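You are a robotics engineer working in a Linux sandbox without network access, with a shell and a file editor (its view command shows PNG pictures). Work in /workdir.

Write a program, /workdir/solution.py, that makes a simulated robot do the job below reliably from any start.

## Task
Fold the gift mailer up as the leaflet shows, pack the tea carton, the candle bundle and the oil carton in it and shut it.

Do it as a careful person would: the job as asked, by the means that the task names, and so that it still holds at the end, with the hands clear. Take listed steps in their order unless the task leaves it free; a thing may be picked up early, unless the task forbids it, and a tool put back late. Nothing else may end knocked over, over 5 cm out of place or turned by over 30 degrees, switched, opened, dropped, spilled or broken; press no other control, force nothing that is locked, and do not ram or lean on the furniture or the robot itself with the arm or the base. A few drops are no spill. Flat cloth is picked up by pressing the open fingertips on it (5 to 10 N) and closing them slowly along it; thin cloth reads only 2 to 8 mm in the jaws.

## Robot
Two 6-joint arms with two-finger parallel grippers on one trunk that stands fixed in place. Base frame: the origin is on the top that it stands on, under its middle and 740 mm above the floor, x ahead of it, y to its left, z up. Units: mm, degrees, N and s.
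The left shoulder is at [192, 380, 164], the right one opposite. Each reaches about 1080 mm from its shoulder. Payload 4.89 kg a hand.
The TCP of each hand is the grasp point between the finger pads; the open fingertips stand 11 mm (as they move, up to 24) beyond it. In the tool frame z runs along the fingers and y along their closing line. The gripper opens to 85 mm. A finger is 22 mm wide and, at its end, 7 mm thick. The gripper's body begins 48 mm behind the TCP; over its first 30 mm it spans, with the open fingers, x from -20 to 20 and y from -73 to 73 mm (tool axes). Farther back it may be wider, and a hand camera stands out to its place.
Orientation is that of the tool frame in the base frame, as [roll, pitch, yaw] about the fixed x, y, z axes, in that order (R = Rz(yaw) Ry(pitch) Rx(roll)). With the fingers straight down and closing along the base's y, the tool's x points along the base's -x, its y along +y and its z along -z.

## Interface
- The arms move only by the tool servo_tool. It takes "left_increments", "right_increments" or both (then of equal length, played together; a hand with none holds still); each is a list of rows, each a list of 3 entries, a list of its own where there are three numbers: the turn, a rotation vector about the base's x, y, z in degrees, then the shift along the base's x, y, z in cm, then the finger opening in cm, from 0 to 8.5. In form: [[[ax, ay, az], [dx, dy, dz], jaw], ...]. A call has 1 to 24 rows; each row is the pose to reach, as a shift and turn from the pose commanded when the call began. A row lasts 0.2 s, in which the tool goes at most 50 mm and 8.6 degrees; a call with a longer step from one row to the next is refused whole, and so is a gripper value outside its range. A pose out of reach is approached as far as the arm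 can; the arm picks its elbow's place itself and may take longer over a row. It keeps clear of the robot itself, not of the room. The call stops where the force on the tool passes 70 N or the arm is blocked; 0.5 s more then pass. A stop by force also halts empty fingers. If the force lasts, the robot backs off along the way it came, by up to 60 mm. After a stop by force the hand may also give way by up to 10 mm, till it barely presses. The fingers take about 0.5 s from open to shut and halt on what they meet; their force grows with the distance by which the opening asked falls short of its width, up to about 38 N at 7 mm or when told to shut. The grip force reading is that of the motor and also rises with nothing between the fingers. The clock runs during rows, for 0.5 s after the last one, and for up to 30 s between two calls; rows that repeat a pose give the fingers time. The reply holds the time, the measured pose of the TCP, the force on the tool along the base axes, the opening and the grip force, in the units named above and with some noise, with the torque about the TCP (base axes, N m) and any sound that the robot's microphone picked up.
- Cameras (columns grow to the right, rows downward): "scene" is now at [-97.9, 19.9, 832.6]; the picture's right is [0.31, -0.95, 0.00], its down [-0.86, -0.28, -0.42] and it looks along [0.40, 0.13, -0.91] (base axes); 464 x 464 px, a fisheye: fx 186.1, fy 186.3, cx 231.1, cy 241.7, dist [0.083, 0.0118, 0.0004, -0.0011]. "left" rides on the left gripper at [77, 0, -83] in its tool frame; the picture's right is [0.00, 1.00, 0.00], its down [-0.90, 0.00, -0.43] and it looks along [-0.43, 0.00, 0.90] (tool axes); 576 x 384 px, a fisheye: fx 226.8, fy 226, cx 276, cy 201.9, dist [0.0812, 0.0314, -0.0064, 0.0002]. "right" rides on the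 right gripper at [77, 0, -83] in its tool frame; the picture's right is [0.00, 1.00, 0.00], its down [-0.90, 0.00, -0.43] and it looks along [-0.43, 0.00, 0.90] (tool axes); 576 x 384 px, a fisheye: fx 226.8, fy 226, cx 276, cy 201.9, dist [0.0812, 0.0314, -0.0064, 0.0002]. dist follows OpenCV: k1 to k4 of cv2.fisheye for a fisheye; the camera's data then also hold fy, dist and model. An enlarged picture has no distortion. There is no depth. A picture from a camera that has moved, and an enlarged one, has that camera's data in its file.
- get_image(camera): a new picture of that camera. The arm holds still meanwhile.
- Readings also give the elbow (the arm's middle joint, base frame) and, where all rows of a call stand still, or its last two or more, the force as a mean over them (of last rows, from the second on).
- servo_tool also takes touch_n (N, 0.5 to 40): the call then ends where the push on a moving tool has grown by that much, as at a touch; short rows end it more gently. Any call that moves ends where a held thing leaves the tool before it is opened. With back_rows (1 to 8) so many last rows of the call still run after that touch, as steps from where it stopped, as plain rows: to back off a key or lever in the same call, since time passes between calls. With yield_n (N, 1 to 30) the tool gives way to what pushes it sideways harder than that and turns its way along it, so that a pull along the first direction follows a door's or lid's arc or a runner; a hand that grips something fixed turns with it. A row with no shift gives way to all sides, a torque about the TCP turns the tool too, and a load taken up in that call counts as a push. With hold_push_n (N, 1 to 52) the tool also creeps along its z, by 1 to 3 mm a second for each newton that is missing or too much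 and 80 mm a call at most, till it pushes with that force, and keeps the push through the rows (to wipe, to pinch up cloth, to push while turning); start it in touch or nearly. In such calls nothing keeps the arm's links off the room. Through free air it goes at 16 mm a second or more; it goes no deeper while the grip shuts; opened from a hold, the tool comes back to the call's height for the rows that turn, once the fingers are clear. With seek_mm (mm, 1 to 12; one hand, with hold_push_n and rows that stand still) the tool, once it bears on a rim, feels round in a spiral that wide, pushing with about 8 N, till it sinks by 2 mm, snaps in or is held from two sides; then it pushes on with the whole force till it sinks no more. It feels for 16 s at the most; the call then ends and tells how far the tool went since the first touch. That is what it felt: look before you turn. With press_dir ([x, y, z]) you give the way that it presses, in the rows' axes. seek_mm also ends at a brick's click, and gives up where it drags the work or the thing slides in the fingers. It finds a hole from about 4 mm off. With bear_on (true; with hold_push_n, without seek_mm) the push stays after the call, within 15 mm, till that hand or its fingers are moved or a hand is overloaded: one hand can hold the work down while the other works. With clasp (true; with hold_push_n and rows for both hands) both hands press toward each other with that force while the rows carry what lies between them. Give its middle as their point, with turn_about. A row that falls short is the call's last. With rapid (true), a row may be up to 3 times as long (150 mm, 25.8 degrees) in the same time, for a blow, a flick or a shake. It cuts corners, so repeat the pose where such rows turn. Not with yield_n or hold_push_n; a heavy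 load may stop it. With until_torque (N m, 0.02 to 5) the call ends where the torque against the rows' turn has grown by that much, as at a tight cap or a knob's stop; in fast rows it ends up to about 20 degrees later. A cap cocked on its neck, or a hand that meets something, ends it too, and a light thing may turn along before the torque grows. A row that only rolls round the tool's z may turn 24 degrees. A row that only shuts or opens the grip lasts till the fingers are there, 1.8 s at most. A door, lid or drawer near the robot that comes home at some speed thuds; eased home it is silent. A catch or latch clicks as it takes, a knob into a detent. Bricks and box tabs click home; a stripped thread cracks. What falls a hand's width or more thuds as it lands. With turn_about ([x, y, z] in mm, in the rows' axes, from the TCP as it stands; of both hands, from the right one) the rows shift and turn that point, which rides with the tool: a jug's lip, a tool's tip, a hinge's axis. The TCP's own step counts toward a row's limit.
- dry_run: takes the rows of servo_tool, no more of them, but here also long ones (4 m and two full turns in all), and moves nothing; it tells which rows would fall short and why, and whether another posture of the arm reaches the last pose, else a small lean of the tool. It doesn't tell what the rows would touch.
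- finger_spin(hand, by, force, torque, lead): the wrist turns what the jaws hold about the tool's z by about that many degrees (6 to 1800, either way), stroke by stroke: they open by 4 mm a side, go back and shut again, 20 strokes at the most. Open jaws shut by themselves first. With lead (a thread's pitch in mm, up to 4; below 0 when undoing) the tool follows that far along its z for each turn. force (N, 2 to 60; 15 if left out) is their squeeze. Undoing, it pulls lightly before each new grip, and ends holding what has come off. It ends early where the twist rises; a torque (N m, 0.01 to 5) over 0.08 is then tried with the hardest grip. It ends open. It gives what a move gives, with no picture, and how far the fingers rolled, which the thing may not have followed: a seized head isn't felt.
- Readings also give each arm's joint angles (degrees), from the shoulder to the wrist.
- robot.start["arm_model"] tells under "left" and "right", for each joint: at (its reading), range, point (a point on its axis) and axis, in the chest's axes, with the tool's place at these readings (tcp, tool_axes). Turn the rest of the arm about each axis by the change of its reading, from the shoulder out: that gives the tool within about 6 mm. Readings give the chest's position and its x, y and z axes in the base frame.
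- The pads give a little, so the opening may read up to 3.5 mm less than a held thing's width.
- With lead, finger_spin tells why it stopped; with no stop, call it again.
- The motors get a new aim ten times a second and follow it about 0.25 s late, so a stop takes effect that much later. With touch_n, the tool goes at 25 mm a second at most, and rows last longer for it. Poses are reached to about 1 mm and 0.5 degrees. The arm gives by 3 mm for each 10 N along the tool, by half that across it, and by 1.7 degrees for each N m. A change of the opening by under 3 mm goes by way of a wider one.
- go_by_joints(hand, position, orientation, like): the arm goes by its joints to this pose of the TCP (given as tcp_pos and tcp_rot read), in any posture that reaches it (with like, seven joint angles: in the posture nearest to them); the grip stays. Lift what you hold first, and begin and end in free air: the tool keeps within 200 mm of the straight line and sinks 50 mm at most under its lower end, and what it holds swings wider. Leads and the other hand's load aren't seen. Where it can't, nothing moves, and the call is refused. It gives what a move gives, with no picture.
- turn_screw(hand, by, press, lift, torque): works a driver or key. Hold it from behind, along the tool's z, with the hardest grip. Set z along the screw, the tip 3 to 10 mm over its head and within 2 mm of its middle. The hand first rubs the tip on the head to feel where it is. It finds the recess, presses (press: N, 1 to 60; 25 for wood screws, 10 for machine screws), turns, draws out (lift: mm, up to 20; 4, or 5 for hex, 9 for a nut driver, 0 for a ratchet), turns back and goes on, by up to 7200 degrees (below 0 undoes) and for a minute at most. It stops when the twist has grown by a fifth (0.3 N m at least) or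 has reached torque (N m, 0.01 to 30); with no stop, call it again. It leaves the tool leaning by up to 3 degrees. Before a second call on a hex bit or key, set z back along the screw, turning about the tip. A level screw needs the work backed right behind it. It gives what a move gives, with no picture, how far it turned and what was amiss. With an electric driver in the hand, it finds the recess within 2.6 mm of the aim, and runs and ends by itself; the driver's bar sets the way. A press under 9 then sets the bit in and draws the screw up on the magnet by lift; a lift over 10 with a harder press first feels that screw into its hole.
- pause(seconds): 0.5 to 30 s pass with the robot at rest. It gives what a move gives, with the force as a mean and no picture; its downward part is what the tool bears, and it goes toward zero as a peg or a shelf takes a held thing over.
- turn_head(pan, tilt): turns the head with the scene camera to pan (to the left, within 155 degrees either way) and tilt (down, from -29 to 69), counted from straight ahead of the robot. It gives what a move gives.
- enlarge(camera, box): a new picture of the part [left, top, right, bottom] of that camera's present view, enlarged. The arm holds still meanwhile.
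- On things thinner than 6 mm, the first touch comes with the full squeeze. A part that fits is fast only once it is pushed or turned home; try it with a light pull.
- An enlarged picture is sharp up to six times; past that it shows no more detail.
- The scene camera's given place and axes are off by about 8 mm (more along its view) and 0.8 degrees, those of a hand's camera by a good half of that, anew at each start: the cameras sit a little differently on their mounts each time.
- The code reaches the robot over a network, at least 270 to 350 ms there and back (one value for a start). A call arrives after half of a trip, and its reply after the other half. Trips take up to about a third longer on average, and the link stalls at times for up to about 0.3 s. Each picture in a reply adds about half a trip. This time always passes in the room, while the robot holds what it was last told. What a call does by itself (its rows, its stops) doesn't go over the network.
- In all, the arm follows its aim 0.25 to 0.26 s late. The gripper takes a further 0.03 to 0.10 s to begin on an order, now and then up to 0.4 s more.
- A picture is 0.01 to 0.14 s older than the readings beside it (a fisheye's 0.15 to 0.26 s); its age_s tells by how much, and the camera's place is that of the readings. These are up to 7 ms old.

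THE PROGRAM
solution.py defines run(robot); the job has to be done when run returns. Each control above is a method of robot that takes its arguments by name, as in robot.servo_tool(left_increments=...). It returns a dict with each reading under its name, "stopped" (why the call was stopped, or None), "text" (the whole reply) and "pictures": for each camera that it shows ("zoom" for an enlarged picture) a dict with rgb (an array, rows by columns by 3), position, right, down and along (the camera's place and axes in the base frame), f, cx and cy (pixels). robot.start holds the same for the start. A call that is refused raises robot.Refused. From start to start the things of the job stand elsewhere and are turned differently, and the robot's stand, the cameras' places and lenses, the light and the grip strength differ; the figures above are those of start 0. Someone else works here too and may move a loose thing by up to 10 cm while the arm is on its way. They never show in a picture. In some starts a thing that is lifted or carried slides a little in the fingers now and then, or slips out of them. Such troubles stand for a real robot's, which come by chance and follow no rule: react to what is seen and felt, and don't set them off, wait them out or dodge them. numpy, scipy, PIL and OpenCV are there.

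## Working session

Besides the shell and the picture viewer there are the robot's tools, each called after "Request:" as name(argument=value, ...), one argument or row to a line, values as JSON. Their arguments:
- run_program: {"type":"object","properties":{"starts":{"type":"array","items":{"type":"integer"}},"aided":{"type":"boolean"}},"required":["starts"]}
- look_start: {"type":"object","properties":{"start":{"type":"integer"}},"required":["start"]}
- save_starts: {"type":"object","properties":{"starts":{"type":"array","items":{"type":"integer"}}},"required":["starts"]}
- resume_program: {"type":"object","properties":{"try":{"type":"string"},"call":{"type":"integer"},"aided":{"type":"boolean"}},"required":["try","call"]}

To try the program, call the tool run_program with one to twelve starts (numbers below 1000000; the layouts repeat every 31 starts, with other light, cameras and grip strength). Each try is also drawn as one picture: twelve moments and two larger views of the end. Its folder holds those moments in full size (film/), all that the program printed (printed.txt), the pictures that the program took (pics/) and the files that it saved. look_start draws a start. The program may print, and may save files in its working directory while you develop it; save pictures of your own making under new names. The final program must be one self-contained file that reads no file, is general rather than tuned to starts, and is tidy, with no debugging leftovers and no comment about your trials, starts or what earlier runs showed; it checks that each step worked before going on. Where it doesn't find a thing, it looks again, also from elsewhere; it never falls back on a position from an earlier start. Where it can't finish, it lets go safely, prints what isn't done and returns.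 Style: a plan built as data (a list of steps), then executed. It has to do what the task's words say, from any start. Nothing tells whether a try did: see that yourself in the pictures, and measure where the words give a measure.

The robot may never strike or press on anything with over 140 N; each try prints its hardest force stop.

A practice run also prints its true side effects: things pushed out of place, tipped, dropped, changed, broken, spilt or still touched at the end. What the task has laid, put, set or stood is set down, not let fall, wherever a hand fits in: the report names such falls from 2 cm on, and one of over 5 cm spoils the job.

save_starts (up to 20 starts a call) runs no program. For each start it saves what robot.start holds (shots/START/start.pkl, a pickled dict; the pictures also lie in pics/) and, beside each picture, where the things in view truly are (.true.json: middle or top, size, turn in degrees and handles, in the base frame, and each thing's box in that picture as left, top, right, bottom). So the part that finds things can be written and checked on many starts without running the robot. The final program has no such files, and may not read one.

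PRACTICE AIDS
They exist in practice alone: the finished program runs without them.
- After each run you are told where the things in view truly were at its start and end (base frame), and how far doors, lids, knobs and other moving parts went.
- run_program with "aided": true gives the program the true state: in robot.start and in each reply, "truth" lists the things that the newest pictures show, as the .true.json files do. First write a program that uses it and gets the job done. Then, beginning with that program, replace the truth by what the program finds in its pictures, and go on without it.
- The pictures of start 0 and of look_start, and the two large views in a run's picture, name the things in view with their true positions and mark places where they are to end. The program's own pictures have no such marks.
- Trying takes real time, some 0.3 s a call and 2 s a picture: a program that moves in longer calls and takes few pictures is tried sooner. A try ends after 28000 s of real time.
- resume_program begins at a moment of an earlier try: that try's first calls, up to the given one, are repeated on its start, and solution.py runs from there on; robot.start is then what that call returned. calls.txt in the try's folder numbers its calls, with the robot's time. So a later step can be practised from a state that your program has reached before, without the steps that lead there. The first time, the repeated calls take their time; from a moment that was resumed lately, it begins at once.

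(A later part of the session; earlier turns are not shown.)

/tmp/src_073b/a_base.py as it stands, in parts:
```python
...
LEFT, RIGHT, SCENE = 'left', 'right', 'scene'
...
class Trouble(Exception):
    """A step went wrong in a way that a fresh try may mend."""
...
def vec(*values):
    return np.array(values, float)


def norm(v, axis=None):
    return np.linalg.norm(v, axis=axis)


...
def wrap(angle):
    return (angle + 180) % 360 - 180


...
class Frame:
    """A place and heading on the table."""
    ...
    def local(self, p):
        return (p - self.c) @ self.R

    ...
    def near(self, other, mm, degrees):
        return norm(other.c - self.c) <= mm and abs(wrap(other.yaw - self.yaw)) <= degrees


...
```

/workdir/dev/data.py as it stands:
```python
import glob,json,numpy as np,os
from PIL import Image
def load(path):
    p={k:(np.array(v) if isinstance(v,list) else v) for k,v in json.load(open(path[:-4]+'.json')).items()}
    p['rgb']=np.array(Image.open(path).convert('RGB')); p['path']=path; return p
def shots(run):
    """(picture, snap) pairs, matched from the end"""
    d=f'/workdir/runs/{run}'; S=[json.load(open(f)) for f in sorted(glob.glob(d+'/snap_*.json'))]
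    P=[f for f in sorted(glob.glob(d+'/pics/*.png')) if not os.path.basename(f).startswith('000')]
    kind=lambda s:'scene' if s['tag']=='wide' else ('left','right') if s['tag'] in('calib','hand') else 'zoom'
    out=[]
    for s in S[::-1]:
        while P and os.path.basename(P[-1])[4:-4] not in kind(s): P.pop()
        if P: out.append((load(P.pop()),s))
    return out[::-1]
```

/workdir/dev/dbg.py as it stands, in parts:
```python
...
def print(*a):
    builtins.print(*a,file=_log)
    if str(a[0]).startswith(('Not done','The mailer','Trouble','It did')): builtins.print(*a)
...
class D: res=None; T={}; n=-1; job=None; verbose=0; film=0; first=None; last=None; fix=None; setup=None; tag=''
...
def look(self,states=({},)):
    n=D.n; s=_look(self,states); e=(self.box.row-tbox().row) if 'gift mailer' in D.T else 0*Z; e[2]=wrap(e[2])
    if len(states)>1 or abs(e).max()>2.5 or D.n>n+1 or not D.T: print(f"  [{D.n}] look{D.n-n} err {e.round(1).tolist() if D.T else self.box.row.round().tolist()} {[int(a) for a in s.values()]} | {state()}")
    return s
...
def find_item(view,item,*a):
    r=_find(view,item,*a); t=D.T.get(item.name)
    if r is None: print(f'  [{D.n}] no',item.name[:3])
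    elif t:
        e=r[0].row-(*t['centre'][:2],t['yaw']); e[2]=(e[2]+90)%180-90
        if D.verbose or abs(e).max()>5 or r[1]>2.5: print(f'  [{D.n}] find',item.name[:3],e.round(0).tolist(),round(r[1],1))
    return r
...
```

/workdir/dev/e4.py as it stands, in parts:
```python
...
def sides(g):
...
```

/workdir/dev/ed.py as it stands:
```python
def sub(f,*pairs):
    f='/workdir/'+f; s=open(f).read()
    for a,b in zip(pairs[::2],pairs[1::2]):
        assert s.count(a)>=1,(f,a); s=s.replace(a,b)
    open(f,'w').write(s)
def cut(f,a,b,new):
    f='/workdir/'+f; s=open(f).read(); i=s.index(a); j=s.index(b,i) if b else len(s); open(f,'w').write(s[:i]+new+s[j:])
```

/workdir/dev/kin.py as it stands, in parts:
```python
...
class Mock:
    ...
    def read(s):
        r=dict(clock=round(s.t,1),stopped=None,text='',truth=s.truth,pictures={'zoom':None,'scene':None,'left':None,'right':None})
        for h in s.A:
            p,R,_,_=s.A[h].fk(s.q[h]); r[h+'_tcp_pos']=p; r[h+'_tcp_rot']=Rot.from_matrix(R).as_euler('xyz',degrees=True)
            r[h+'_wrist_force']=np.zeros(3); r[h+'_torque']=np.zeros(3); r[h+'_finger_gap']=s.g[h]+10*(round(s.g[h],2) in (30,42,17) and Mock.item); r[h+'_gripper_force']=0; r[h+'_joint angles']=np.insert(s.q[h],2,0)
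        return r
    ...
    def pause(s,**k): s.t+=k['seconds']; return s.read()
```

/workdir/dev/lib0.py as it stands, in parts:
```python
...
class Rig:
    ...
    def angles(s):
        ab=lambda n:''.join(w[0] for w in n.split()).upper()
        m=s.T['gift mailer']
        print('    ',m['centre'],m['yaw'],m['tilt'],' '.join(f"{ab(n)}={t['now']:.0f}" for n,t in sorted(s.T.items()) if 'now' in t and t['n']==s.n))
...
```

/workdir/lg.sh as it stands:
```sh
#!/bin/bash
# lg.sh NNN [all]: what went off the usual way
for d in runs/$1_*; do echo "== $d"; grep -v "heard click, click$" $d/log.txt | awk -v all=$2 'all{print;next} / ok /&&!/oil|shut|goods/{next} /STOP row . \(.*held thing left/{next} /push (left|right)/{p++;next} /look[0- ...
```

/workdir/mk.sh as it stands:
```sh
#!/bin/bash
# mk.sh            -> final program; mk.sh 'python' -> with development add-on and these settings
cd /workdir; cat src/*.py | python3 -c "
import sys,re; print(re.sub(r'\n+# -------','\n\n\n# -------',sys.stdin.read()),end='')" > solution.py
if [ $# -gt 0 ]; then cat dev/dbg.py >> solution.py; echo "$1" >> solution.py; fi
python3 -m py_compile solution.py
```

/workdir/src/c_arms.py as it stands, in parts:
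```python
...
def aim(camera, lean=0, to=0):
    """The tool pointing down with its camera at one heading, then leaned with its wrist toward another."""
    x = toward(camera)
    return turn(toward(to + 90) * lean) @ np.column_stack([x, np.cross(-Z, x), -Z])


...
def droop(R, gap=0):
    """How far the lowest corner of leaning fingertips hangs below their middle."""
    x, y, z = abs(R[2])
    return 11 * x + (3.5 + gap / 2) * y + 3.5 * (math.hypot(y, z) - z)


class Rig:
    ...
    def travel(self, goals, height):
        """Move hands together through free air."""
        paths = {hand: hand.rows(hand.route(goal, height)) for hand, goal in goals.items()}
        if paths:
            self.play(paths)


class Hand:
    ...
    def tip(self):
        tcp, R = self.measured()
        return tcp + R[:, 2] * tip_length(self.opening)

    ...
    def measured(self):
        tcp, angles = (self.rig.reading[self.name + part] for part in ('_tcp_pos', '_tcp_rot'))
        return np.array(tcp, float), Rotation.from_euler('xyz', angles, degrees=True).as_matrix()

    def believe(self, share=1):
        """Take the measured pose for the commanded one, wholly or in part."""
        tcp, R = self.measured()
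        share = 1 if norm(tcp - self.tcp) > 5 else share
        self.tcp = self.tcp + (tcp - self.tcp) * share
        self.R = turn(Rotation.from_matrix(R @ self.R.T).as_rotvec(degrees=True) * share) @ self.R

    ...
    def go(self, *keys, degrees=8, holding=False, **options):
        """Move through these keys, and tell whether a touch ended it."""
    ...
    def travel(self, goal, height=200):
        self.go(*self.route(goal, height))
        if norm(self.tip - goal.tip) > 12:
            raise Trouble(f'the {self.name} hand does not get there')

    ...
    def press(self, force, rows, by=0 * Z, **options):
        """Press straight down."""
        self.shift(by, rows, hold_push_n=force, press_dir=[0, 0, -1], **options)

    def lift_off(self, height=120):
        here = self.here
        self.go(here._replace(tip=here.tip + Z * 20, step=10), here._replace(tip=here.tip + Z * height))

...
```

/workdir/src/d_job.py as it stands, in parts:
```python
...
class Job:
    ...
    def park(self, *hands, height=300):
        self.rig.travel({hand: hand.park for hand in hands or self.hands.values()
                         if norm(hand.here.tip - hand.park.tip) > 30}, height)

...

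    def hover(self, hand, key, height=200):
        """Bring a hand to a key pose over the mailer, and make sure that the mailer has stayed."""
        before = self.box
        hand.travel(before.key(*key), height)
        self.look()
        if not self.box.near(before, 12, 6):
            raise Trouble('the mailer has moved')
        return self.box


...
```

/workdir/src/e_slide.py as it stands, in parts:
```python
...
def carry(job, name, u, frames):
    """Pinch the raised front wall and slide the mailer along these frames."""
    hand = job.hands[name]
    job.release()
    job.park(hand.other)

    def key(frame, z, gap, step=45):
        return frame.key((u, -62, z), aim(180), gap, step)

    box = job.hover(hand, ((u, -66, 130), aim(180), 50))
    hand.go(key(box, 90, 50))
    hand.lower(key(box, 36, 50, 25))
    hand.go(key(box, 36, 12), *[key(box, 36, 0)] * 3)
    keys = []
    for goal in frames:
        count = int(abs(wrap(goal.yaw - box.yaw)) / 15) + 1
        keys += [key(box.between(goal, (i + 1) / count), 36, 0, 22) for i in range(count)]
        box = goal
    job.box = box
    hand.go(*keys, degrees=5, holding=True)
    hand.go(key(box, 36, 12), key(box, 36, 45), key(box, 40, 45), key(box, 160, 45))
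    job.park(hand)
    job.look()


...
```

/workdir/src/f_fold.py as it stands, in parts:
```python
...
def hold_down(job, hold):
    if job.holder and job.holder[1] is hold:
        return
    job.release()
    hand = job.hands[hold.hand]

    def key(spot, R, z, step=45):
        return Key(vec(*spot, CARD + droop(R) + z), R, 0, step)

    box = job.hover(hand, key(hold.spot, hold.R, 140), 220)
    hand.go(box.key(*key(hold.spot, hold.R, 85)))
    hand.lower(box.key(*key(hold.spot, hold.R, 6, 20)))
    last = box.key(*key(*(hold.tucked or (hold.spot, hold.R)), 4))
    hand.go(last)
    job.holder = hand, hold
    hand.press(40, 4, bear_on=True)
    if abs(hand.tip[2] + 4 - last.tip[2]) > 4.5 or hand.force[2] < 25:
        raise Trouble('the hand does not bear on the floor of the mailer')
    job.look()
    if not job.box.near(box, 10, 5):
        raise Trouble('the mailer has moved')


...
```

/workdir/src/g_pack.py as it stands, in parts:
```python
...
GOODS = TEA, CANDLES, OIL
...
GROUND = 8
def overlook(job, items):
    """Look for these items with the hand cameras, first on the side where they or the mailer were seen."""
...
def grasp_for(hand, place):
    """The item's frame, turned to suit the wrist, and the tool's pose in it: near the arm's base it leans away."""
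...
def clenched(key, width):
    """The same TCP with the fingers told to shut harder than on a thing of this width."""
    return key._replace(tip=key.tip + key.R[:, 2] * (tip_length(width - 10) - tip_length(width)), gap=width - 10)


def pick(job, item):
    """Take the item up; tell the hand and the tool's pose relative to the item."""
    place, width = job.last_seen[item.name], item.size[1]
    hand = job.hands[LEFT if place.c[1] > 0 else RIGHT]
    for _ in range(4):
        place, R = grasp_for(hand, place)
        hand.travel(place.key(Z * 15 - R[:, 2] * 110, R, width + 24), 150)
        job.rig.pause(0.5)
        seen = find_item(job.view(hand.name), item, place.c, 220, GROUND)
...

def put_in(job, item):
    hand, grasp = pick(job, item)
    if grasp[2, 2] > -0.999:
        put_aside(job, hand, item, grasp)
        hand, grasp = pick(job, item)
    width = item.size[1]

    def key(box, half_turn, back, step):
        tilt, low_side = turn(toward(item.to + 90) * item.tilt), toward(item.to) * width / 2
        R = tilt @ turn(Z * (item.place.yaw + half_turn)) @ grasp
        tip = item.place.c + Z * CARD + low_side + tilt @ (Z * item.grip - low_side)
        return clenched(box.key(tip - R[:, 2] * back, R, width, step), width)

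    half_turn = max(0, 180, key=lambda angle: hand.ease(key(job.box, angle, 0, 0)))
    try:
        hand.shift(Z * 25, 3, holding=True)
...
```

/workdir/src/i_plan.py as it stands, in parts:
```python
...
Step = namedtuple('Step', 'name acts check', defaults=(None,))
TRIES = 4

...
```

```bash
cd /workdir; cat dev/dbg.py; cat dev/chk.py; cat dev/sn.py; ./lg.sh 078 | grep -v "^[0-9]* pushes" | head -90
```

```text
# ================= development add-on
import json,builtins
_log=open('log.txt','w',buffering=1)
def print(*a):
    builtins.print(*a,file=_log)
    if str(a[0]).startswith(('Not done','The mailer','Trouble','It did')): builtins.print(*a)
TN={'front wall':'front','back wall':'back','tuck flap':'tuck','lid':'lid'}
for _s in SIDES:
    for _a,_b in (('front ear',)*2,('back ear',)*2,('lid wing','wing'),('outer wall','outer'),('wall top','top'),('inner wall','inner')): TN[f'{_s} {_a}']=f'{_s} {_b}'
class D: res=None; T={}; n=-1; job=None; verbose=0; film=0; first=None; last=None; fix=None; setup=None; tag=''
def _note(r):
    D.n+=1
    for t in r.get('truth') or []: D.T[t['name'].replace('gift mailer ','')]=dict(t,n=D.n)
def tbox():
    t=D.T['gift mailer']; return Frame(*t['centre'][:2],t['yaw'])
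def hinges(all=True):
    ab=lambda n:''.join(w[0] for w in TN[n].replace('wing','G').split()).upper()
    return ' '.join(f"{ab(n)}{t['now']:.0f}" for n,t in sorted(D.T.items()) if n in TN and (all or t['n']==D.n) and abs(t['now'])>0.5 and abs(t['now']-D.shown.get(n,0))>2.5 and not D.shown.update({n:t['now']}))
D.shown={}
def state():
    if 'gift mailer' not in D.T: return ''
    m=D.T['gift mailer']; return f"{m['centre'][0]:.0f},{m['centre'][1]:.0f},y{m['yaw']:.0f}"+(f" t{m['tilt']}" if m['tilt'] else '')+' '+hinges()
def goods():
    if 'gift mailer' not in D.T: return ''
    B=tbox(); return ' | '.join(f"{n[:3]} {np.round(B.local(vec(*t['centre']))).astype(int).tolist()} y{wrap(t['yaw']-B.yaw):.0f} t{t['tilt']}" for n,t in D.T.items() if n in [i.name for i in GOODS] and norm(B.local(vec(*t['centre'])))<200)
_call=Rig.call
def call(self,control,**k):
    r=_call(self,control,**k); _note(r)
    for a,b in r.items():
        if 'out of reach' in a: print(f'  [{D.n}] SHORT',a[:5],str(b)[:110])
    if r.get('stopped') and 'as much as was asked' not in r['stopped']: print(f'  [{D.n}] STOP',r['stopped'][:60].replace('stopped in ',''),*([f"{h.name[0]}{D.job.box.local(h.tip).round().astype(int).tolist()}F{(h.force@D.job.box.R).round().astype(int).tolist()}" for h in self.hands.values()] if D.job.box and 'limit' in r['stopped'] else []))
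    if r.get('heard'): print(f'  [{D.n}] heard',r['heard'])
    if r.get('pictures') and control in('enlarge','get_image') and r.get('truth'):
        j=D.job; json.dump(dict(tag=D.tag,cam='zoom' if control=='enlarge' else k['camera'],truth=r['truth'],fix=j.fixes,angles=j.angles,box=None if j.box is None else j.box.row,read={a:b for a,b in self.reading.items() if 'tcp' in a or 'gap' in a or 'elbow' in a}),open(f'snap_{D.n:03d}.json','w'),default=lambda a:np.asarray(a).tolist())
    if D.film and control=='servo_tool' and D.job.box is not None:
        D.job.close_view([D.job.box(u,v,z) for u in(-D.film,D.film) for v in(-100,180) for z in(0,150)],5)
    if D.verbose and control=='servo_tool' and D.job.box is not None:
        B=D.job.box; o=f"  [{D.n}]"
        for h in self.hands.values():
            if h.name+'_increments' in k or D.verbose>1: o+=f" {h.name[0].upper()}:{','.join('%.0f'%x for x in B.local(h.tip))} F({','.join('%.0f'%x for x in h.force@B.R)}) g{h.opening:.0f}"
        print(o,'touch'*bool(r['stopped']),'|',state())
    return r
Rig.call=call
_look=Job.look
def look(self,states=({},)):
    n=D.n; s=_look(self,states); e=(self.box.row-tbox().row) if 'gift mailer' in D.T else 0*Z; e[2]=wrap(e[2])
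    if len(states)>1 or abs(e).max()>2.5 or D.n>n+1 or not D.T: print(f"  [{D.n}] look{D.n-n} err {e.round(1).tolist() if D.T else self.box.row.round().tolist()} {[int(a) for a in s.values()]} | {state()}")
    return s
Job.look=look
_plan=plan_push
def plan_push(*a):
    r=_plan(*a); print(f'  [{D.n}] push',*r,'from',a[0].row.round().tolist()); return r
_find=find_item
def find_item(view,item,*a):
    r=_find(view,item,*a); t=D.T.get(item.name)
    if r is None: print(f'  [{D.n}] no',item.name[:3])
    elif t:
        e=r[0].row-(*t['centre'][:2],t['yaw']); e[2]=(e[2]+90)%180-90
        if D.verbose or abs(e).max()>5 or r[1]>2.5: print(f'  [{D.n}] find',item.name[:3],e.round(0).tolist(),round(r[1],1))
    return r
_out=carry_out
def carry_out(job,step):
    D.tag=step.name; ok=_out(job,step); print(f"[{D.n}] t={job.rig.reading['clock']:.0f} {'ok' if ok else 'FAILED'} {step.name}",goods() if 'pack' in step.name or 'shut' in step.name else [f.round(1 if c!=SCENE else 2).tolist() for c,f in job.fixes.items()] if 'camera' in step.name else job.site.main.row if 'goods' in step.name and ok else '')
    return ok
_init=Job.__init__
def init(self,robot):
    _init(self,robot); D.job=self; _note(robot.start)
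Job.__init__=init
_run=run
def run(robot):
    names=[s.name for s in PLAN]; idx=lambda w:[i for i,n in enumerate(names) if w in n][0]
    Q=min(D.res,key=lambda q:abs(q['t']-robot.start['clock'])) if D.res and robot.start['clock']>0 else None
    if Q and Q['last'] or D.last: del PLAN[idx(Q and Q['last'] or D.last)+1:]
    if Q:
        done=PLAN[:idx(Q['first'])]
        def resume(job):
            job.fixes={c:np.array(f) for c,f in Q['fix'].items()}; job.wide=job.view(SCENE).sort_colours(job.arms()); job.box=tbox()
            for s in done:
                c=s.check
                while c and c.__closure__:
                    c=[x.cell_contents for x in c.__closure__ if isinstance(x.cell_contents,list) or callable(x.cell_contents) and 'shows' in x.cell_contents.__qualname__]; c=c and c[0]
                    if isinstance(c,list): job.angles.update(c[-1] if c else {}); break
                if 'roll' in s.name: job.locked.add(s.name.split()[2])
            job.last_seen={n:Frame(*r) for n,r in Q['goods'].items()}
            for h in job.hands.values():
                if h.gap<1.5: h.gap=0
            job.clutter=Clutter(job.wide,[]); job.site=eval(Q['site'])
            if Q['holder']: hold=eval(Q['holder']); job.holder=job.hands[hold.hand],hold
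        PLAN[:len(done)]=[Step('resume',[resume])]
    _run(robot)
import sys,re; sys.path.insert(0,'/workdir/dev')
from sn import *
def states_of(c):
    while c and c.__closure__:
        c=[x.cell_contents for x in c.__closure__ if isinstance(x.cell_contents,list) or callable(x.cell_contents) and 'shows' in x.cell_contents.__qualname__]; c=c and c[0]
        if isinstance(c,list): return c
ST={s.name:states_of(s.check) for s in PLAN if states_of(s.check)}
rng=np.random.default_rng(0); G=[];Bd=[];E=[]
for run in sys.argv[1:]:
    Z_=snaps(run); A=None; AA={}
    for n in sorted(Z_): F,A=truth(Z_[n][1],A); AA[n]=F,dict(A)
    last=None; o=''
    for n in sorted(Z_):
        f,s=Z_[n]; F,A=AA[n]
        if s['cam']!='zoom' or s['tag'] not in ST or F is None or s['box'] is None: continue
        st=ST[s['tag']]; v=View(load(f),np.array(s['fix']['scene'])).sort_colours()
        j=Job.__new__(Job); j.angles=s['angles']; B=Frame(*s['box'])
        if not B.near(F,12,5): continue
        sh,state=j.best_fit(v,[B],st); want=min(st,key=lambda q:sum((A[k]-q[k])**2 for k in q))
        ms=[j.best_fit(v,[B],[q])[0].merit(v).sum() for q in st]; G.append(sh.trust(v)); E.append(abs(sh.frame.row-F.row))
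        marg=ms[-1]-max(ms[:-1])
        if (state is st[-1])!=(want is st[-1]) or abs(marg)<3: print(run,n,s['tag'][:28],'WRONG'*((state is st[-1])!=(want is st[-1])),[round(A[k]) for k in st[0]],[round(sh.angles[k]) for k in st[0]],np.round(ms).astype(int).tolist())
        d=toward(rng.uniform(0,360))*rng.uniform(15,70); b=j.best_fit(v,[Frame(*(F.row+(d[0],d[1],rng.normal()*5)))],[want])[0]
        if not b.frame.near(F,6,3): Bd.append(b.trust(v))
print(np.percentile(E,[50,90,100],axis=0).round(1).tolist(),len(G),np.percentile(G,[0,3,10,50]).round(2),np.percentile(Bd,[100,97,90,50]).round(2))
import sys; sys.path.insert(0,'/workdir/dev')
from vt import *
def snaps(run):
    d=f'/workdir/runs/{run}'; S=[(int(f[-8:-5]),json.load(open(f))) for f in sorted(glob.glob(d+'/snap_*.json'))]
    P=[f for f in sorted(glob.glob(d+'/pics/*.png')) if not os.path.basename(f).startswith('000')]; out={}
    for n,s in S[::-1]:
        while P and os.path.basename(P[-1])[4:-4]!=s['cam']: P.pop()
        if P: out[n]=(P.pop(),s)
    return out
def show(run,ns,true=True,size=620,out='/tmp/s.png'):
    Z_=snaps(run); ims=[]; A=None
    for n in sorted(Z_):
        f,s=Z_[n]; F,A=truth(s,A)
        if n not in ns: continue
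        v=View(load(f),np.array(s['fix']['scene'])).sort_colours()
        sh=fit_shape(v,F or Frame(*s['box']),A if true else s['angles'],(3,2)); print(run,n,round(sh.trust(v),2),round(sh.merit(v).sum()),{k:round(a) for k,a in A.items() if abs(a)>3})
        ims.append(cv2.resize(draw(v,sh),(size,size),interpolation=cv2.INTER_AREA))
    while len(ims)%3: ims.append(ims[0]*0)
    Image.fromarray(np.vstack([np.hstack(ims[i:i+3]) for i in range(0,len(ims),3)])).save(out)
if __name__=='__main__': show(sys.argv[1],[int(a) for a in sys.argv[2:]])
== runs/078_start33
[41] t=76 ok find the mailer and the goods [315. 0. -90.]
Trouble while trying to fold the left back ear in: the left hand does not get there.
[388] t=945 ok pack the oil carton tea [-24,34,13] y0 t0 | can [-24,-25,13] y0 t0 | oil [62,3,15] y90 t0
[444] t=1090 ok tuck the flap in and shut the lid tea [-25,33,13] y0 t0 | can [-25,-26,13] y1 t0 | oil [61,3,15] y91 t0
The mailer is folded,packed and shut.
== runs/078_start35
[40] t=77 ok find the mailer and the goods [315. 0. -90.]
[315] t=800 ok pack the oil carton tea [-23,34,13] y-180 t0 | can [-26,-24,13] y-180 t0 | oil [60,5,15] y-90 t0
[371] t=948 ok tuck the flap in and shut the lid tea [-23,34,13] y179 t0 | can [-26,-24,13] y-180 t0 | oil [61,4,15] y-91 t0
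The mailer is folded,packed and shut.
== runs/078_start36
[41] t=78 ok find the mailer and the goods [315. 0. -90.]
[319] t=799 ok pack the oil carton tea [-27,35,13] y0 t0 | can [-25,-26,13] y0 t0 | oil [61,1,15] y89 t0
[375] t=946 ok tuck the flap in and shut the lid tea [-27,33,13] y0 t0 | can [-24,-29,13] y0 t0 | oil [62,0,15] y90 t0
The mailer is folded,packed and shut.
== runs/078_start37
[38] t=67 ok find the mailer and the goods [300. 0. -90.]
Trouble while trying to fold the right back ear in: the mailer is not where it was.
Trouble while trying to fold the right back ear in: the mailer is not where it was.
Trouble while trying to fold the right back ear in: the mailer is not where it was.
Trouble while trying to fold the right back ear in: the mailer is nowhere to be seen.
[208] t=470 FAILED fold the right back ear in 
Not done: fold the right back ear in; fold the right front ear in; fold the left back ear in; fold the left front ear in; swing the left wall up; roll
== runs/078_start38
[41] t=79 ok find the mailer and the goods [315. 0. -90.]
 [63] STOP row 8 (left hand): the force on the tool passed i l[203,21,0]F[1,0,0] r[-734,-637,299]F[1,-1,0]
Trouble while trying to pack the oil carton: the oil carton is not between the fingers.
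 [321] no oil
[341] t=849 ok pack the oil carton tea [-24,35,13] y-180 t0 | can [-25,-23,13] y-179 t0 | oil [62,1,15] y-91 t0
[397] t=999 ok tuck the flap in and shut the lid tea [-24,33,13] y-179 t0 | can [-25,-25,13] y-178 t0 | oil [61,0,15] y-90 t0
The mailer is folded,packed and shut.
== runs/078_start39
[41] t=78 ok find the mailer and the goods [315. 0. -90.]
 [168] STOP row 5 (right hand): the force on the tool passed l[-135,83,19]F[0,0,0] r[33,0,6]F[0,1,5]
Trouble while trying to fold the left back ear in: stopped in row 5 (right hand): the force on the tool passed its limit at 70 N (the readings are fro
Trouble while trying to pack the tea carton: a finger came down on the tea carton.
 [286] no tea
Trouble while trying to pack the tea carton: a finger came down on the tea carton.
 [299] no tea
Trouble while trying to pack the tea carton: a finger came down on the tea carton.
 [308] no tea
Trouble while trying to pack the tea carton: a finger came down on the tea carton.
[316] t=799 FAILED pack the tea carton 
Not done: pack the tea carton; pack the candle bundle; pack the oil carton; fold the right wing in; fold the left wing in; tuck the flap in and shut t
== runs/078_start41
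[41] t=76 ok find the mailer and the goods [315. 0. -90.]
[298] t=747 ok pack the oil carton tea [-21,34,13] y-180 t0 | can [-24,-26,13] y-179 t0 | oil [62,3,15] y-90 t0
[353] t=890 ok tuck the flap in and shut the lid tea [-22,34,13] y-180 t0 | can [-25,-27,13] y-180 t0 | oil [62,1,15] y-90 t0
The mailer is folded,packed and shut.
== runs/078_start42
[42] t=84 ok find the mailer and the goods [315. 0. -90.]
[300] t=786 ok pack the oil carton tea [-24,34,13] y-180 t0 | can [-22,-23,13] y-179 t0 | oil [60,5,15] y-89 t0
[355] t=935 ok tuck the flap in and shut the lid tea [-23,32,13] y-180 t0 | can [-22,-25,13] y-180 t0 | oil [60,3,15] y-90 t0
The mailer is folded,packed and shut.
== runs/078_start43
[41] t=79 ok find the mailer and the goods [315. 0. -90.]
[324] t=808 ok pack the oil carton tea [-27,35,13] y-180 t0 | can [-20,-27,13] y-180 t0 | oil [61,3,15] y-90 t0
[380] t=954 ok tuck the flap in and shut the lid tea [-27,34,13] y-180 t0 | can [-19,-28,13] y-180 t0 | oil [62,2,15] y-90 t0
The mailer is folded,packed and shut.
== runs/078_start44
[41] t=78 ok find the mailer and the goods [315. 0. -90.]
[314] t=787 ok pack the oil carton tea [-25,35,13] y0 t0 | can [-21,-25,13] y0 t0 | oil [63,3,15] y90 t0
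[369] t=930 ok tuck the flap in and shut the lid tea [-25,33,13] y0 t0 | can [-21,-28,13] y1 t0 | oil [63,2,15] y90 t0
The mailer is folded,packed and shut.
== runs/078_start53
 [34] find tea [-2.0,-24.0,-5.0] 7.3
 [34] find can [-0.0,-43.0,61.0] 14.0
 [34] find oil [-1.0,-22.0,6.0] 6.8
[39] t=67 ok find the mailer and the goods [257. 0. -90.]
 [200] look1 err [-2.9,-1.3,-0.0] [86,-30,6,-42,-42] | 389,318,y-20 B89 LBE-42 L-32 RBE-42 T14
Trouble while trying to fold the right back ear in: the mailer is not where it was.
Trouble while trying to fold the right back ear in: the mailer is nowhere to be seen.
Trouble while trying to fold the right back ear in: the mailer is nowhere to be seen.
Trouble while trying to fold the right back ear in: the mailer is nowhere to be seen.
[278] t=627 FAILED fold the right back ear in 
Not done: fold the right back ear in; fold the right front ear in; fold the left back ear in; fold the left front ear in; swing the left wall up; roll
== runs/078_start55
[37] t=61 ok find the mailer and the goods [280. 0. -90.]
It did not work to raise the front wall.
Trouble while trying to fold the right back ear in: the mailer is not where it was.
 [243] look1 err [3.5,6.9,-1.8] [-42] | 395,188,y-33 B119 L-24 T20
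 [243] look5 err [3.5,6.9,-1.8] [-42] | 395,188,y-33 
Trouble while trying to fold the right back ear in: the mailer has moved.
Trouble while trying to fold the right back ear in: the mailer is not where it was.
Trouble while trying to pack the tea carton: a finger came down on the tea carton.
 [406] no tea
Trouble while trying to pack the tea carton: a finger came down on the tea carton.
 [418] no tea
Trouble while trying to pack the tea carton: a finger came down on the tea carton.
```

```bash
cd /workdir; cat dev/vt.py; cat > dev/moves.py <<'E'
import sys; sys.path.insert(0,'/workdir/dev')
from sn import *
def rect(t,it):
    F=Frame(*t['centre'][:2],t['yaw']); u=np.linspace(-.5,.5,30)
    return F(np.array([(a,b,0) for a in u for b in(-.5,.5)]+[(b,a,0) for a in u for b in(-.5,.5)])*it.size)
I={i.name:i for i in GOODS}
for d in sorted(glob.glob('/workdir/runs/0[5-9]*')):
    S=[(int(f[-8:-5]),json.load(open(f))) for f in sorted(glob.glob(d+'/snap_*.json'))]
    last={}; box=None
    for n,s in S:
        T={t['name']:t for t in s['truth']}
        if 'gift mailer' in T: box=T['gift mailer']
        mv=[]
        for k,t in T.items():
            if k in I:
                if k in last and norm(np.subtract(t['centre'],last[k]['centre']))>8 and t['centre'][2]<30 and last[k]['centre'][2]<30 and box and norm(np.subtract(t['centre'],box['centre']))>120 and norm(np.subtract(t['centre'],last[k]['centre']))<125: mv.append((k,last[k],t))
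                last[k]=t
        for k,a,t in mv:
            gaps=[round(norm(rect(t,I[k])[:,None]-rect(last[o],I[o]),2).min()) for o in last if o!=k]
            print(d[-11:],n,k[:3],np.round(a['centre']).tolist(),np.round(np.subtract(t['centre'],a['centre'])).tolist(),round(wrap(t['yaw']-a['yaw'])),'gaps',gaps,s['tag'][:14])
E
python3 dev/moves.py; ls runs | wc -l; df -h /workdir | tail -1
```

```text
import sys; sys.path.insert(0,'/workdir/dev')
from data import *
exec(''.join(open(f).read() for f in sorted(glob.glob('/workdir/src/*.py'))))
TN={'front wall':'front','back wall':'back','tuck flap':'tuck','lid':'lid'}
for s in SIDES:
    for a,b in (('front ear',)*2,('back ear',)*2,('lid wing','wing'),('outer wall','outer'),('wall top','top'),('inner wall','inner')): TN[f'{s} {a}']=f'{s} {b}'
def truth(s,prev=None):
    A=dict(prev or {n:0. for n in NAMES[1:]}); F=None; cs=[]
    for t in s['truth']:
        n=t['name'].replace('gift mailer ','')
        if n=='gift mailer': F=Frame(*t['centre'][:2],t['yaw'])
        if n in TN: A[TN[n]]=t['now']; cs.append((TN[n],t))
    if F is not None and cs:
        ys=[]
        for n,t in cs:
            if PANELS[n].parent=='floor' or n in('lid','tuck') or 'top' in n or 'inner' in n: ys.append(wrap(heading(t['axis'])-(PANELS[n].heading-90)-F.yaw))
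        def res(x):
            pl=panel_places(Frame(*x),A); r=[x[:2]-F.c[:2],[(x[2]-F.yaw)]]
            for n,t in cs:
                R_,tt=pl[n]; P=PANELS[n]; d=R_.T@(np.array(t['pivot'])-tt); r.append([d@toward(P.heading)-P.hinge])
                if n in('front','back','lid','tuck'): r.append([d[0]])
                elif 'ear' not in n and 'wing' not in n: r.append([d[1]])
            return np.concatenate(r)
        F=Frame(*least_squares(res,F.row,loss='soft_l1').x)
    return F,A
def draw(view,shape,k=2):
    a=cv2.resize(view.picture['rgb'],None,fx=k,fy=k,interpolation=cv2.INTER_CUBIC); m=shape.merit(view)
    a[cv2.resize(view.open,None,fx=k,fy=k)<0.5]//=2
    for p,al,sh,rim,mm,sc in zip(shape.pixels,shape.along,shape.shown,shape.rim,m,shape.scale):
        if sh:
            q=[tuple(np.round((((p+al*s*sc*3)+0.5)*k-0.5)*16).astype(int)) for s in(-1,1)]
            cv2.line(a,*q,(255,0,0) if mm<0 else (0,255,0) if rim else (0,200,255),1,cv2.LINE_AA,4)
    return a
def tippose(s,h):
    T=np.array(s['read'][h+'_tcp_pos']); Rr=Rotation.from_euler('xyz',s['read'][h+'_tcp_rot'],degrees=True).as_matrix(); return T+Rr[:,2]*23.9,Rr
def calib(D,verbose=True):
    S=[]
    for p,s in D:
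        if s['tag'].startswith('finger'):
            v=View(p); tip,Rr=tippose(s,s['tag'].split()[1]); q=fingertips_seen(v,tip,Rr)
            if q is None: print('miss'); continue
            S.append((v,tip,v.pixels(q)))
    fix,res=camera_fix(S)
    if verbose: print('fix',fix.round(2),'res',res.round(1))
    return fix
PLAY={n:6. for n in NAMES[1:]}
/064_start5 26 can [320.0, 716.0, 18.0] [-12.0, -25.0, 0.0] 3 gaps [562, 36] packed
074_start32 330 oil [91.0, 677.0, 20.0] [-81.0, 29.0, 0.0] -4 gaps [673, 646] pack the oil c
078_start38 320 oil [257.0, 763.0, 20.0] [-76.0, -23.0, 0.0] -2 gaps [642, 629] pack the oil c
078_start39 285 tea [38.0, 762.0, 18.0] [22.0, -21.0, 0.0] 0 gaps [82, 14] pack the tea c
078_start55 405 tea [232.0, -547.0, 18.0] [20.0, -23.0, 0.0] 1 gaps [87, 18] pack the tea c
118
/dev/vda        252G  2.7G   79G   4% /
```

```bash
cd /workdir; grep -n -B4 -A6 "get there" runs/078_start33/log.txt | cut -c1-200; sed -n 1,3p runs/078_start33/calls.txt; grep -n -B3 -A4 "STOP row 5" runs/078_start39/log.txt | cut -c1-220; grep -n "ok roll the right" runs/078_start39/log.txt runs/078_start55/log.txt
```

```text
17-  [225] look1 err [-0.2, -0.5, 0.5] [82] | 315,0,y-90 B82 F87 L-35 RBE92
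18-[225] t=525 ok fold the right back ear in 
19-  [233] look1 err [-0.9, -1.0, 0.5] [82] | 316,0,y-90 F81 RBE74 RFE89
20-[233] t=553 ok fold the right front ear in 
21:Trouble while trying to fold the left back ear in: the left hand does not get there.
22-  [247] look1 err [-1.3, -0.2, 0.5] [-42] | 316,-1,y-90 
23-  [262] look1 err [-0.6, 0.5, -0.5] [82] | 316,-1,y-89 B76 LBE87
24-[262] t=635 ok fold the left back ear in 
25-  [270] look1 err [-0.2, -0.2, -0.4] [82] | 317,0,y-89 LBE70 LFE89
26-[270] t=663 ok fold the left front ear in 
27-  [282] look1 err [0.2, -0.1, -0.4] [36, 0, 26] | 317,0,y-89 LBE87 LI26 LO40
1 5.5 s servo_tool
2 6.9 s servo_tool
3 9.0 s turn_head
13-[148] t=366 ok fold the right back ear in 
14-  [156] look1 err [-0.9, 0.6, 0.0] [82] | 316,-2,y-90 F81 RBE69 RFE89
15-[156] t=394 ok fold the right front ear in 
16:  [168] STOP row 5 (right hand): the force on the tool passed  l[-135, 83, 19]F[0, 0, 0] r[33, 0, 6]F[0, 1, 5]
17-Trouble while trying to fold the left back ear in: stopped in row 5 (right hand): the force on the tool passed its limit at 70 N (the readings are from after the stop).
18-  [175] look3 err [-0.6, -0.3, 0.1] [-42] | 307,-6,y-83 B90 LBE-33
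19-  [180] look3 err [-0.7, -0.3, 0.0] [] | 307,-6,y-83 
20-  [203] look1 err [-0.9, -0.1, 0.2] [82] | 314,2,y-90 B76 F87 LBE87
runs/078_start39/log.txt:35:[273] t=709 ok roll the right wall in and lock its tabs 
runs/078_start55/log.txt:51:[393] t=962 ok roll the right wall in and lock its tabs 
```

```bash
cd /workdir; sed -n 232,248p runs/078_start33/calls.txt | tr '\n' ';'; echo; sed -n 155,170p runs/078_start39/calls.txt | tr '\n' ';'; ls runs/078_start33 | grep -v snap; sed -n 1,12p runs/078_start39/log.txt | cut -c1-160
```

```text
232 552.8 s servo_tool;233 553.1 s enlarge;234 555.6 s servo_tool;235 561.3 s servo_tool;236 564.1 s servo_tool;237 564.4 s enlarge;238 565.9 s servo_tool;239 569.8 s servo_tool;240 571.0 s servo_tool;241 572.7 s servo_tool;242 573.0 s enlarge;243 578.3 s servo_tool;244 583.7 s servo_tool;245 586.7 s servo_tool;246 592.3 s servo_tool;247 592.6 s enlarge;248 598.7 s servo_tool;
155 393.9 s servo_tool;156 394.3 s enlarge;157 396.8 s servo_tool;158 402.5 s servo_tool;159 405.3 s servo_tool;160 405.7 s enlarge;161 407.2 s servo_tool;162 411.2 s servo_tool;163 412.2 s servo_tool;164 413.9 s servo_tool;165 414.2 s enlarge;166 419.5 s servo_tool;167 423.8 s servo_tool;168 425.6 s servo_tool;169 428.6 s servo_tool;170 433.8 s servo_tool;calls.txt
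film
film.png
log.txt
pics
printed.txt
solution.py
[27] t=44 ok set the camera right [[2.92, 1.34, 3.65, -0.24, -0.15, -1.07], [1.9, 1.5, 5.5, -0.0, 0.0, -0.0], [-0.1, -0.6, 0.4, 0.0, -0.0, 0.0]]
  [31] look4 err [-0.8, -0.8, -0.4] [] | 266,335,y73 
  [33] find tea [6.0, 1.0, 0.0] 1.2
[41] t=78 ok find the mailer and the goods [315.   0. -90.]
  [41] push left (205+56j) 270 160.0 from [265.0, 334.0, 73.0]
  [82] look1 err [-0.6, -1.0, -0.0] [83, -10, -10] | 295,275,y43 F87 LFE-13 RFE-13
[82] t=180 ok raise the front wall 
  [111] look1 err [-1.3, 0.2, 0.0] [31, 18, 17] | 293,-16,y0 B31 F80 L17 T17
[111] t=255 ok swing the lid up 
  [123] look1 err [-0.9, 0.4, -0.1] [86, -30, 6, -42, -42] | 293,-16,y0 B89 LBE-42 L-33 RBE-42 T12
[123] t=295 ok raise the back wall 
  [148] look1 err [0.2, -0.3, 0.1] [82] | 315,-1,y-90 B76 F87 RBE86
```

```bash
cd /workdir; cp -r src /tmp/src_078; cat dev/ed.py; cat > /tmp/e.py <<'E'
import sys; sys.path.insert(0,'/workdir/dev')
from ed import *
sub('d_job','''    def hover(self, hand, key, height=200):
        """Bring a hand to a key pose over the mailer, and make sure that the mailer has stayed."""''','''    def hover(self, hand, key, height):
        """Bring a hand to a key pose over the mailer, and make sure that the mailer has stayed."""''')
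sub('e_slide','''job.hover(hand, ((u, -66, 130), aim(180), 50))''','''job.hover(hand, ((u, -66, 130), aim(180), 50), 300 if job.angles['back'] else 200)''')
cut('g_pack','def pick(job, item):','def put_in(job, item):','''def outline(item, place):
    """Points round the item's footprint."""
    half = [(a, b, 0) for a in np.linspace(-0.5, 0.5, 23) for b in (-0.5, 0.5)]
    return place(item.size * (half + [(b, a, 0) for a, b, _ in half]))


def sight(job, hand, item):
    """Hover over the item till it is seen well: its frame, the tool's pose in it, and the free width on its two sides."""
    place, width = job.last_seen[item.name], item.size[1]
    for _ in range(4):
        place, R = grasp_for(hand, place)
        hand.travel(place.key(Z * 15 - R[:, 2] * 110, R, width + 24), 150)
        job.rig.pause(0.5)
        view = job.view(hand.name)
        seen = find_item(view, item, place.c, 220, GROUND)
        if seen is None or seen[1] > 6:
            job.park(hand)
            overlook(job, [item])
            raise Trouble(f'the {item.name} has moved')
        before, place = place, grasp_for(hand, seen[0])[0]
        job.last_seen[item.name] = place
        if seen[1] < 2.5 and place.near(before, 12, 8):
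            break
    others = [(other, find_item(view, other, place.c, 220, GROUND)) for other in GOODS[GOODS.index(item) + 1:]]
    beside = [v for other, seen in others if seen and seen[1] < 6
              for u, v, _ in place.local(outline(other, seen[0])) if abs(u) < 18]
    return place, R, np.array([min([v * sign for v in beside if v * sign > 0] + [99]) - width / 2 for sign in (-1, 1)])


def draw_apart(hand, item, place, R, sign):
    """Slide the item sideways under the fingertips, to make room for a finger."""
    top = GROUND + item.size[2] + droop(R)
    hand.go(place.key(Z * (top + 12), R))
    hand.go(place.key(Z * (top - 12), R, 0, 3), touch_n=2)
    hand.press(5, 10, place.R @ Y * sign * 16)
    hand.lift_off()


def pick(job, item):
    """Take the item up; tell the hand and the tool's pose relative to the item."""
    hand, width = job.hands[LEFT if job.last_seen[item.name].c[1] > 0 else RIGHT], item.size[1]
    place, R, room = sight(job, hand, item)
    if room.min() < 13 and room.max() > 30:
        draw_apart(hand, item, place, R, np.sign(room[1] - room[0]))
        place, R, room = sight(job, hand, item)
    play = np.clip((room - 7.5) / 2, 2, 12)
    middle, gap = Y * (play[1] - play[0]) / 2, width + play.sum()
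    hand.go(place.key(middle + Z * 45 - R[:, 2] * 5, R, gap))
    hand.go(place.key(middle + Z * (droop(R, gap) - 3), R, gap, 3), touch_n=3)
    ground = hand.tip[2] - droop(R, gap)
    if ground > 12:
        raise Trouble(f'a finger came down on something at the {item.name}')
    hand.believe()
    wide, narrow, shut = (place.key(shift + Z * (ground + max(item.grip, droop(R, gap) + 1)), R, gap)
                          for shift, gap in ((middle, gap), (0, min(gap, width + 6)), (0, width)))
    hand.go(wide, narrow, *[clenched(shut, width)] * 3)
    if not width - 5 < hand.opening < width + 4:
        raise Trouble(f'the {item.name} is not between the fingers')
    return hand, R


def off_centre(job, hand, item):
    """How far the middle of the held item lies from the fingertips, along the tool's x."""
    job.rig.pause(0.5)
    view, R = job.view(hand.name), hand.measured()[1] @ aim(0).T
    view.eye, view.axes = (view.eye - hand.tip) @ R, R.T @ view.axes
    seen = find_item(view, item, 0 * Z, 130, -item.grip)
    return seen[0].c[0] if seen and seen[1] < 4 else 0


''')
sub('g_pack','''    width = item.size[1]

    def key(box, half_turn, back, step):''','''    width, offset = item.size[1], 0

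    def key(box, half_turn, back, step):''',
'''box.key(tip - R[:, 2] * back, R, width, step), width)''','''box.key(tip - R @ (offset, 0, back), R, width, step), width)''',
'''        job.look()
        if not job.box.near(job.site.main, 110, 30):
            raise Trouble('the mailer has moved')
''','''        offset = off_centre(job, hand, item)
        if abs(offset) > 22:
            raise Trouble(f'the {item.name} is held too far from its middle')
        job.look()
        if not job.box.near(job.site.main, 110, 30):
            raise Trouble('the mailer has moved')
''')
sub('i_plan','TRIES = 4','TRIES = 5')
E
python3 /tmp/e.py; cat >> dev/dbg.py <<'E'
_oc=off_centre
def off_centre(job,hand,item):
    r=_oc(job,hand,item); t=D.T.get(item.name); e=hand.measured()[1].T@(vec(*t['centre'])-hand.tip) if t else 0*Z
    if D.verbose or abs(r-e[0])>2 or abs(r)>4: print(f'  [{D.n}] off',item.name[:3],round(r,1),e.round(1).tolist())
    return r
_sight=sight
def sight(job,hand,item):
    r=_sight(job,hand,item)
    if D.verbose or r[2].min()<32: print(f'  [{D.n}] room',r[2].round().tolist())
    return r
E
python3 - <<'E'
s=open('/workdir/dev/dbg.py').read()
s=s.replace("    elif t:\n        e=r[0]","    elif t and a[-1]<0: D.verbose and print('   in hand',r[0].row.round(1),round(r[1],1))\n    elif t:\n        e=r[0]")
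open('/workdir/dev/dbg.py','w').write(s)
E
python3 dev/rs.py 'D.verbose=1' "078_start39:273:pack the tea:pack the oil:INNER_LEFT_HOLD" "078_start33:242:fold the left back:fold the left back:RIGHT_HOLD" "078_start39:165:fold the left back:fold the left back:RIGHT_HOLD"
```

```text
def sub(f,*pairs):
    f='/workdir/'+f; s=open(f).read()
    for a,b in zip(pairs[::2],pairs[1::2]):
        assert s.count(a)>=1,(f,a); s=s.replace(a,b)
    open(f,'w').write(s)
def cut(f,a,b,new):
    f='/workdir/'+f; s=open(f).read(); i=s.index(a); j=s.index(b,i) if b else len(s); open(f,'w').write(s[:i]+new+s[j:])Traceback (most recent call last):
  File "/tmp/e.py", line 3, in <module>
    sub('d_job','''    def hover(self, hand, key, height=200):
    ~~~^^^^^^^^^^^^^^^^^^^^^^^^^^^^^^^^^^^^^^^^^^^^^^^^^^^^^^^
            """Bring a hand to a key pose over the mailer, and make sure that the mailer has stayed."""''','''    def hover(self, hand, key, height):
            ^^^^^^^^^^^^^^^^^^^^^^^^^^^^^^^^^^^^^^^^^^^^^^^^^^^^^^^^^^^^^^^^^^^^^^^^^^^^^^^^^^^^^^^^^^^^^^^^^^^^^^^^^^^^^^^^^^^^^^^^^^^^^^^^^^^^^^^^^
            """Bring a hand to a key pose over the mailer, and make sure that the mailer has stayed."""''')
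            ^^^^^^^^^^^^^^^^^^^^^^^^^^^^^^^^^^^^^^^^^^^^^^^^^^^^^^^^^^^^^^^^^^^^^^^^^^^^^^^^^^^^^^^^^^^^^^^
  File "/workdir/dev/ed.py", line 2, in sub
    f='/workdir/'+f; s=open(f).read()
                       ~~~~^^^
FileNotFoundError: [Errno 2] No such file or directory: '/workdir/d_job'
```

```bash
cd /workdir; sed -i -E "s/^(sub|cut)\('([a-z_]+)'/\1('src\/\2.py'/" /tmp/e.py; python3 /tmp/e.py; python3 dev/rs.py 'D.verbose=1' "078_start39:273:pack the tea:pack the oil:INNER_LEFT_HOLD" "078_start33:242:fold the left back:fold the left back:RIGHT_HOLD" "078_start39:165:fold the left back:fold the left back:RIGHT_HOLD"; grep -c off_centre solution.py
```

```text
4
```

Request:
resume_program(
  try="078_start39",
  call=273,
  aided=true,
)

```text
start 39: the program ran to its end; ended at 894 s after 91 calls; force stops 1, the hardest at 70 N; side effects: none; picture: runs/079_start39/film.png
truly, at the start (base frame, mm): gift mailer middle [266.0, 335.0, 2.0], turned 73.0 degrees; tea carton middle [38.0, 762.0, 18.0], turned 73.0 degrees; gift mailer inside top [262.0, 336.0, 3.0], turned 73.0 degrees; candle bundle middle [189.0, 709.0, 18.0], turned 68.0 degrees; oil carton middle [114.0, 735.0, 20.0], turned 73.0 degrees; order board middle [118.0, 734.0, 4.0], turned 71.0 degrees; gift mailer left front ear middle [319.0, 190.0, 2.0], turned to -0.0 degrees (shut 90.0, open 0.0); gift mailer left inner wall middle [204.0, 138.0, 2.0], turned to 0.0 degrees (shut 90.0, open 0.0); gift mailer left wall top middle [215.0, 173.0, 2.0], turned to 0.0 degrees (shut 90.0, open 0.0); gift mailer front wall middle [356.0, 307.0, 2.0], turned to 0.0 degrees (shut 90.0, open 0.0); gift mailer left outer wall middle [226.0, 209.0, 2.0], turned to 0.0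 degrees (shut 90.0, open 0.0); gift mailer right lid wing middle [118.0, 499.0, 2.0], turned to 0.0 degrees (shut 90.0, open 0.0); gift mailer right inner wall middle [327.0, 532.0, 2.0], turned to 0.0 degrees (shut 90.0, open 0.0)
truly, at the end (base frame, mm): gift mailer middle [325.0, 1.0, 2.0], turned -91.0 degrees; tea carton middle [359.0, 26.0, 13.0], turned -91.0 degrees; gift mailer inside top [329.0, 1.0, 3.0], turned -91.0 degrees; candle bundle middle [301.0, 20.0, 13.0], turned -91.0 degrees; oil carton middle [329.0, -59.0, 15.0], turned 0.0 degrees; order board middle [118.0, 734.0, 4.0], turned 71.0 degrees
truly, parts that move: gift mailer left front ear turns from 90 (shut) to 0 (open) degrees: -0 at the start, -27.9 to 152.6 on the way, 89.5 at the end; gift mailer left inner wall turns from 90 (shut) to 0 (open) degrees: 0 at the start, 0 to 101.5 on the way, 95.5 at the end; gift mailer left wall top turns from 90 (shut) to 0 (open) degrees: 0 at the start, -0.8 to 99 on the way, 83.9 at the end; gift mailer front wall turns from 90 (shut) to 0 (open) degrees: 0 at the start, 0 to 147.1 on the way, 87.2 at the end; gift mailer left outer wall turns from 90 (shut) to 0 (open) degrees: 0 at the start, 0 to 90.4 on the way, 89.6 at the end; gift mailer right lid wing turns from 90 (shut) to 0 (open) degrees: 0 at the start, -1.3 to 0.1 on the way, -1 at the end; gift mailer right inner wall turns from 90 (shut) to 0 (open) degrees: 0 at the start, 0 to 132.1 on the way, 100.2 at the end; gift mailer right wall top turns from 90 (shut) to 0 (open) degrees: 0 at the start, -0.8 to 80.2 on the way, 79.1 at the end
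Trouble while trying to pack the tea carton: a finger came down on something at the tea carton.
The mailer is folded, packed and shut.
```

```bash
cd /workdir; grep -E "room|off|in hand|find|no |Troub|ok|STOP" runs/079_start39/log.txt | cut -c1-150; ls runs/079_start39/pics | grep -v zoom | tr '\n' ' '
```

```text
[1] t=710 ok resume 
  [6] find tea [0.0, 3.0, 0.0] 0.9
  [6] find can [-6.0, 5.0, -0.0] 1.4
  [6] find oil [-3.0, 6.0, -1.0] 1.4
  [6] room [73.0, 37.0]
Trouble while trying to pack the tea carton: a finger came down on something at the tea carton.
  [14] no tea
  [17] find tea [-1.0, 4.0, 1.0] 1.0
  [20] find tea [-0.0, 4.0, 1.0] 1.0
  [20] find can [-5.0, 5.0, 0.0] 1.6
  [20] find oil [-1.0, 4.0, 1.0] 0.9
  [20] room [73.0, 12.0]
  [27] find tea [1.0, 3.0, 1.0] 1.0
  [30] find tea [1.0, 3.0, 1.0] 0.8
  [30] find can [-6.0, 5.0, 0.0] 1.5
  [30] find oil [-2.0, 5.0, 1.0] 1.1
  [30] room [73.0, 26.0]
   in hand [ 2.7 -0.5  0.8] 1.7
  [38] off tea 2.7 [2.2, -0.0, -3.1]
  [51] find tea [1.0, 1.0, 0.0] 0.6
[51] t=808 ok pack the tea carton tea [-22, 34, 13] y0 t0
  [54] find can [0.0, 2.0, -0.0] 1.5
  [54] find oil [3.0, 2.0, -0.0] 1.0
  [54] room [42.0, 79.0]
   in hand [ 4.8 -1.2  1.3] 1.8
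  [62] off can 4.8 [1.7, -0.3, -6.5]
  [71] find can [4.0, 2.0, -1.0] 2.4
[71] t=849 ok pack the candle bundle tea [-22, 34, 13] y0 t0 | can [-19, -24, 13] y0 t0
  [74] find oil [0.0, 3.0, 1.0] 1.0
  [74] room [86.0, 86.0]
   in hand [  5.7  -0.7 180.8] 2.6
  [81] off oil 5.7 [4.0, 0.4, -2.1]
  [90] find oil [4.0, 1.0, 2.0] 1.3
[90] t=888 ok pack the oil carton tea [-26, 34, 13] y0 t0 | can [-19, -24, 13] y0 t0 | oil [60, 5, 15] y91 t0
322_scene.json 322_scene.png 327_left.json 327_left.png 338_left.json 338_left.png 342_left.json 342_left.png 349_left.json 349_left.png 352_left.json 352_left.png 360_left.json 360_left.png 377_left.json 377_left.png 386_left.json 386_left.png 398_left.json 398_left.png 405_left.json 405_left.png 
```

Request:
resume_program(
  try="078_start33",
  call=242,
  aided=true,
)

```text
start 33: the program ran to its end; ended at 615 s after 12 calls; force stops 0; side effects: none; picture: runs/080_start33/film.png
truly, at the start (base frame, mm): gift mailer middle [248.0, 364.0, 2.0], turned 109.0 degrees; tea carton middle [156.0, 760.0, 18.0], turned 77.0 degrees; gift mailer inside top [245.0, 362.0, 3.0], turned 109.0 degrees; candle bundle middle [311.0, 719.0, 18.0], turned 72.0 degrees; oil carton middle [233.0, 740.0, 20.0], turned 77.0 degrees; order board middle [238.0, 738.0, 4.0], turned 75.0 degrees; gift mailer left inner wall middle [315.0, 168.0, 2.0], turned to 0.0 degrees (shut 90.0, open 0.0); gift mailer left wall top middle [303.0, 203.0, 2.0], turned to 0.0 degrees (shut 90.0, open 0.0); gift mailer left outer wall middle [291.0, 238.0, 2.0], turned to 0.0 degrees (shut 90.0, open 0.0); gift mailer left front ear middle [377.0, 278.0, 2.0], turned to -0.0 degrees (shut 90.0, open 0.0); gift mailer left back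 ear middle [199.0, 217.0, 2.0], turned to 0.0 degrees (shut 90.0, open 0.0)
truly, at the end (base frame, mm): gift mailer middle [316.0, -1.0, 2.0], turned -89.0 degrees; tea carton middle [156.0, 760.0, 18.0], turned 77.0 degrees; gift mailer inside top [320.0, -1.0, 3.0], turned -89.0 degrees; candle bundle middle [311.0, 719.0, 18.0], turned 72.0 degrees; oil carton middle [233.0, 740.0, 20.0], turned 77.0 degrees; order board middle [238.0, 738.0, 4.0], turned 75.0 degrees
truly, parts that move: gift mailer left inner wall turns from 90 (shut) to 0 (open) degrees: 0 at the start, 0 to 0 on the way, -0 at the end; gift mailer left wall top turns from 90 (shut) to 0 (open) degrees: 0 at the start, 0 to 0 on the way, -0 at the end; gift mailer left outer wall turns from 90 (shut) to 0 (open) degrees: 0 at the start, 0 to 0.2 on the way, 0.1 at the end; gift mailer left front ear turns from 90 (shut) to 0 (open) degrees: -0 at the start, -27.9 to -0 on the way, -12.5 at the end; gift mailer left back ear turns from 90 (shut) to 0 (open) degrees: 0 at the start, -74.5 to 150.5 on the way, 87.8 at the end; gift mailer right front ear turns from 90 (shut) to 0 (open) degrees: -0 at the start, -27.9 to 151.2 on the way, 88.5 at the end; gift mailer right inner wall turns from 90 (shut) to 0 (open) degrees: 0 at the start, 0 to 0 on the way, 0 at the end; gift mailer right wall top turns from 90 (shut) to 0 (open) degrees: 0 at the start, -0.1 to 0 on the way, -0 at the end
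The mailer is folded, packed and shut.
```

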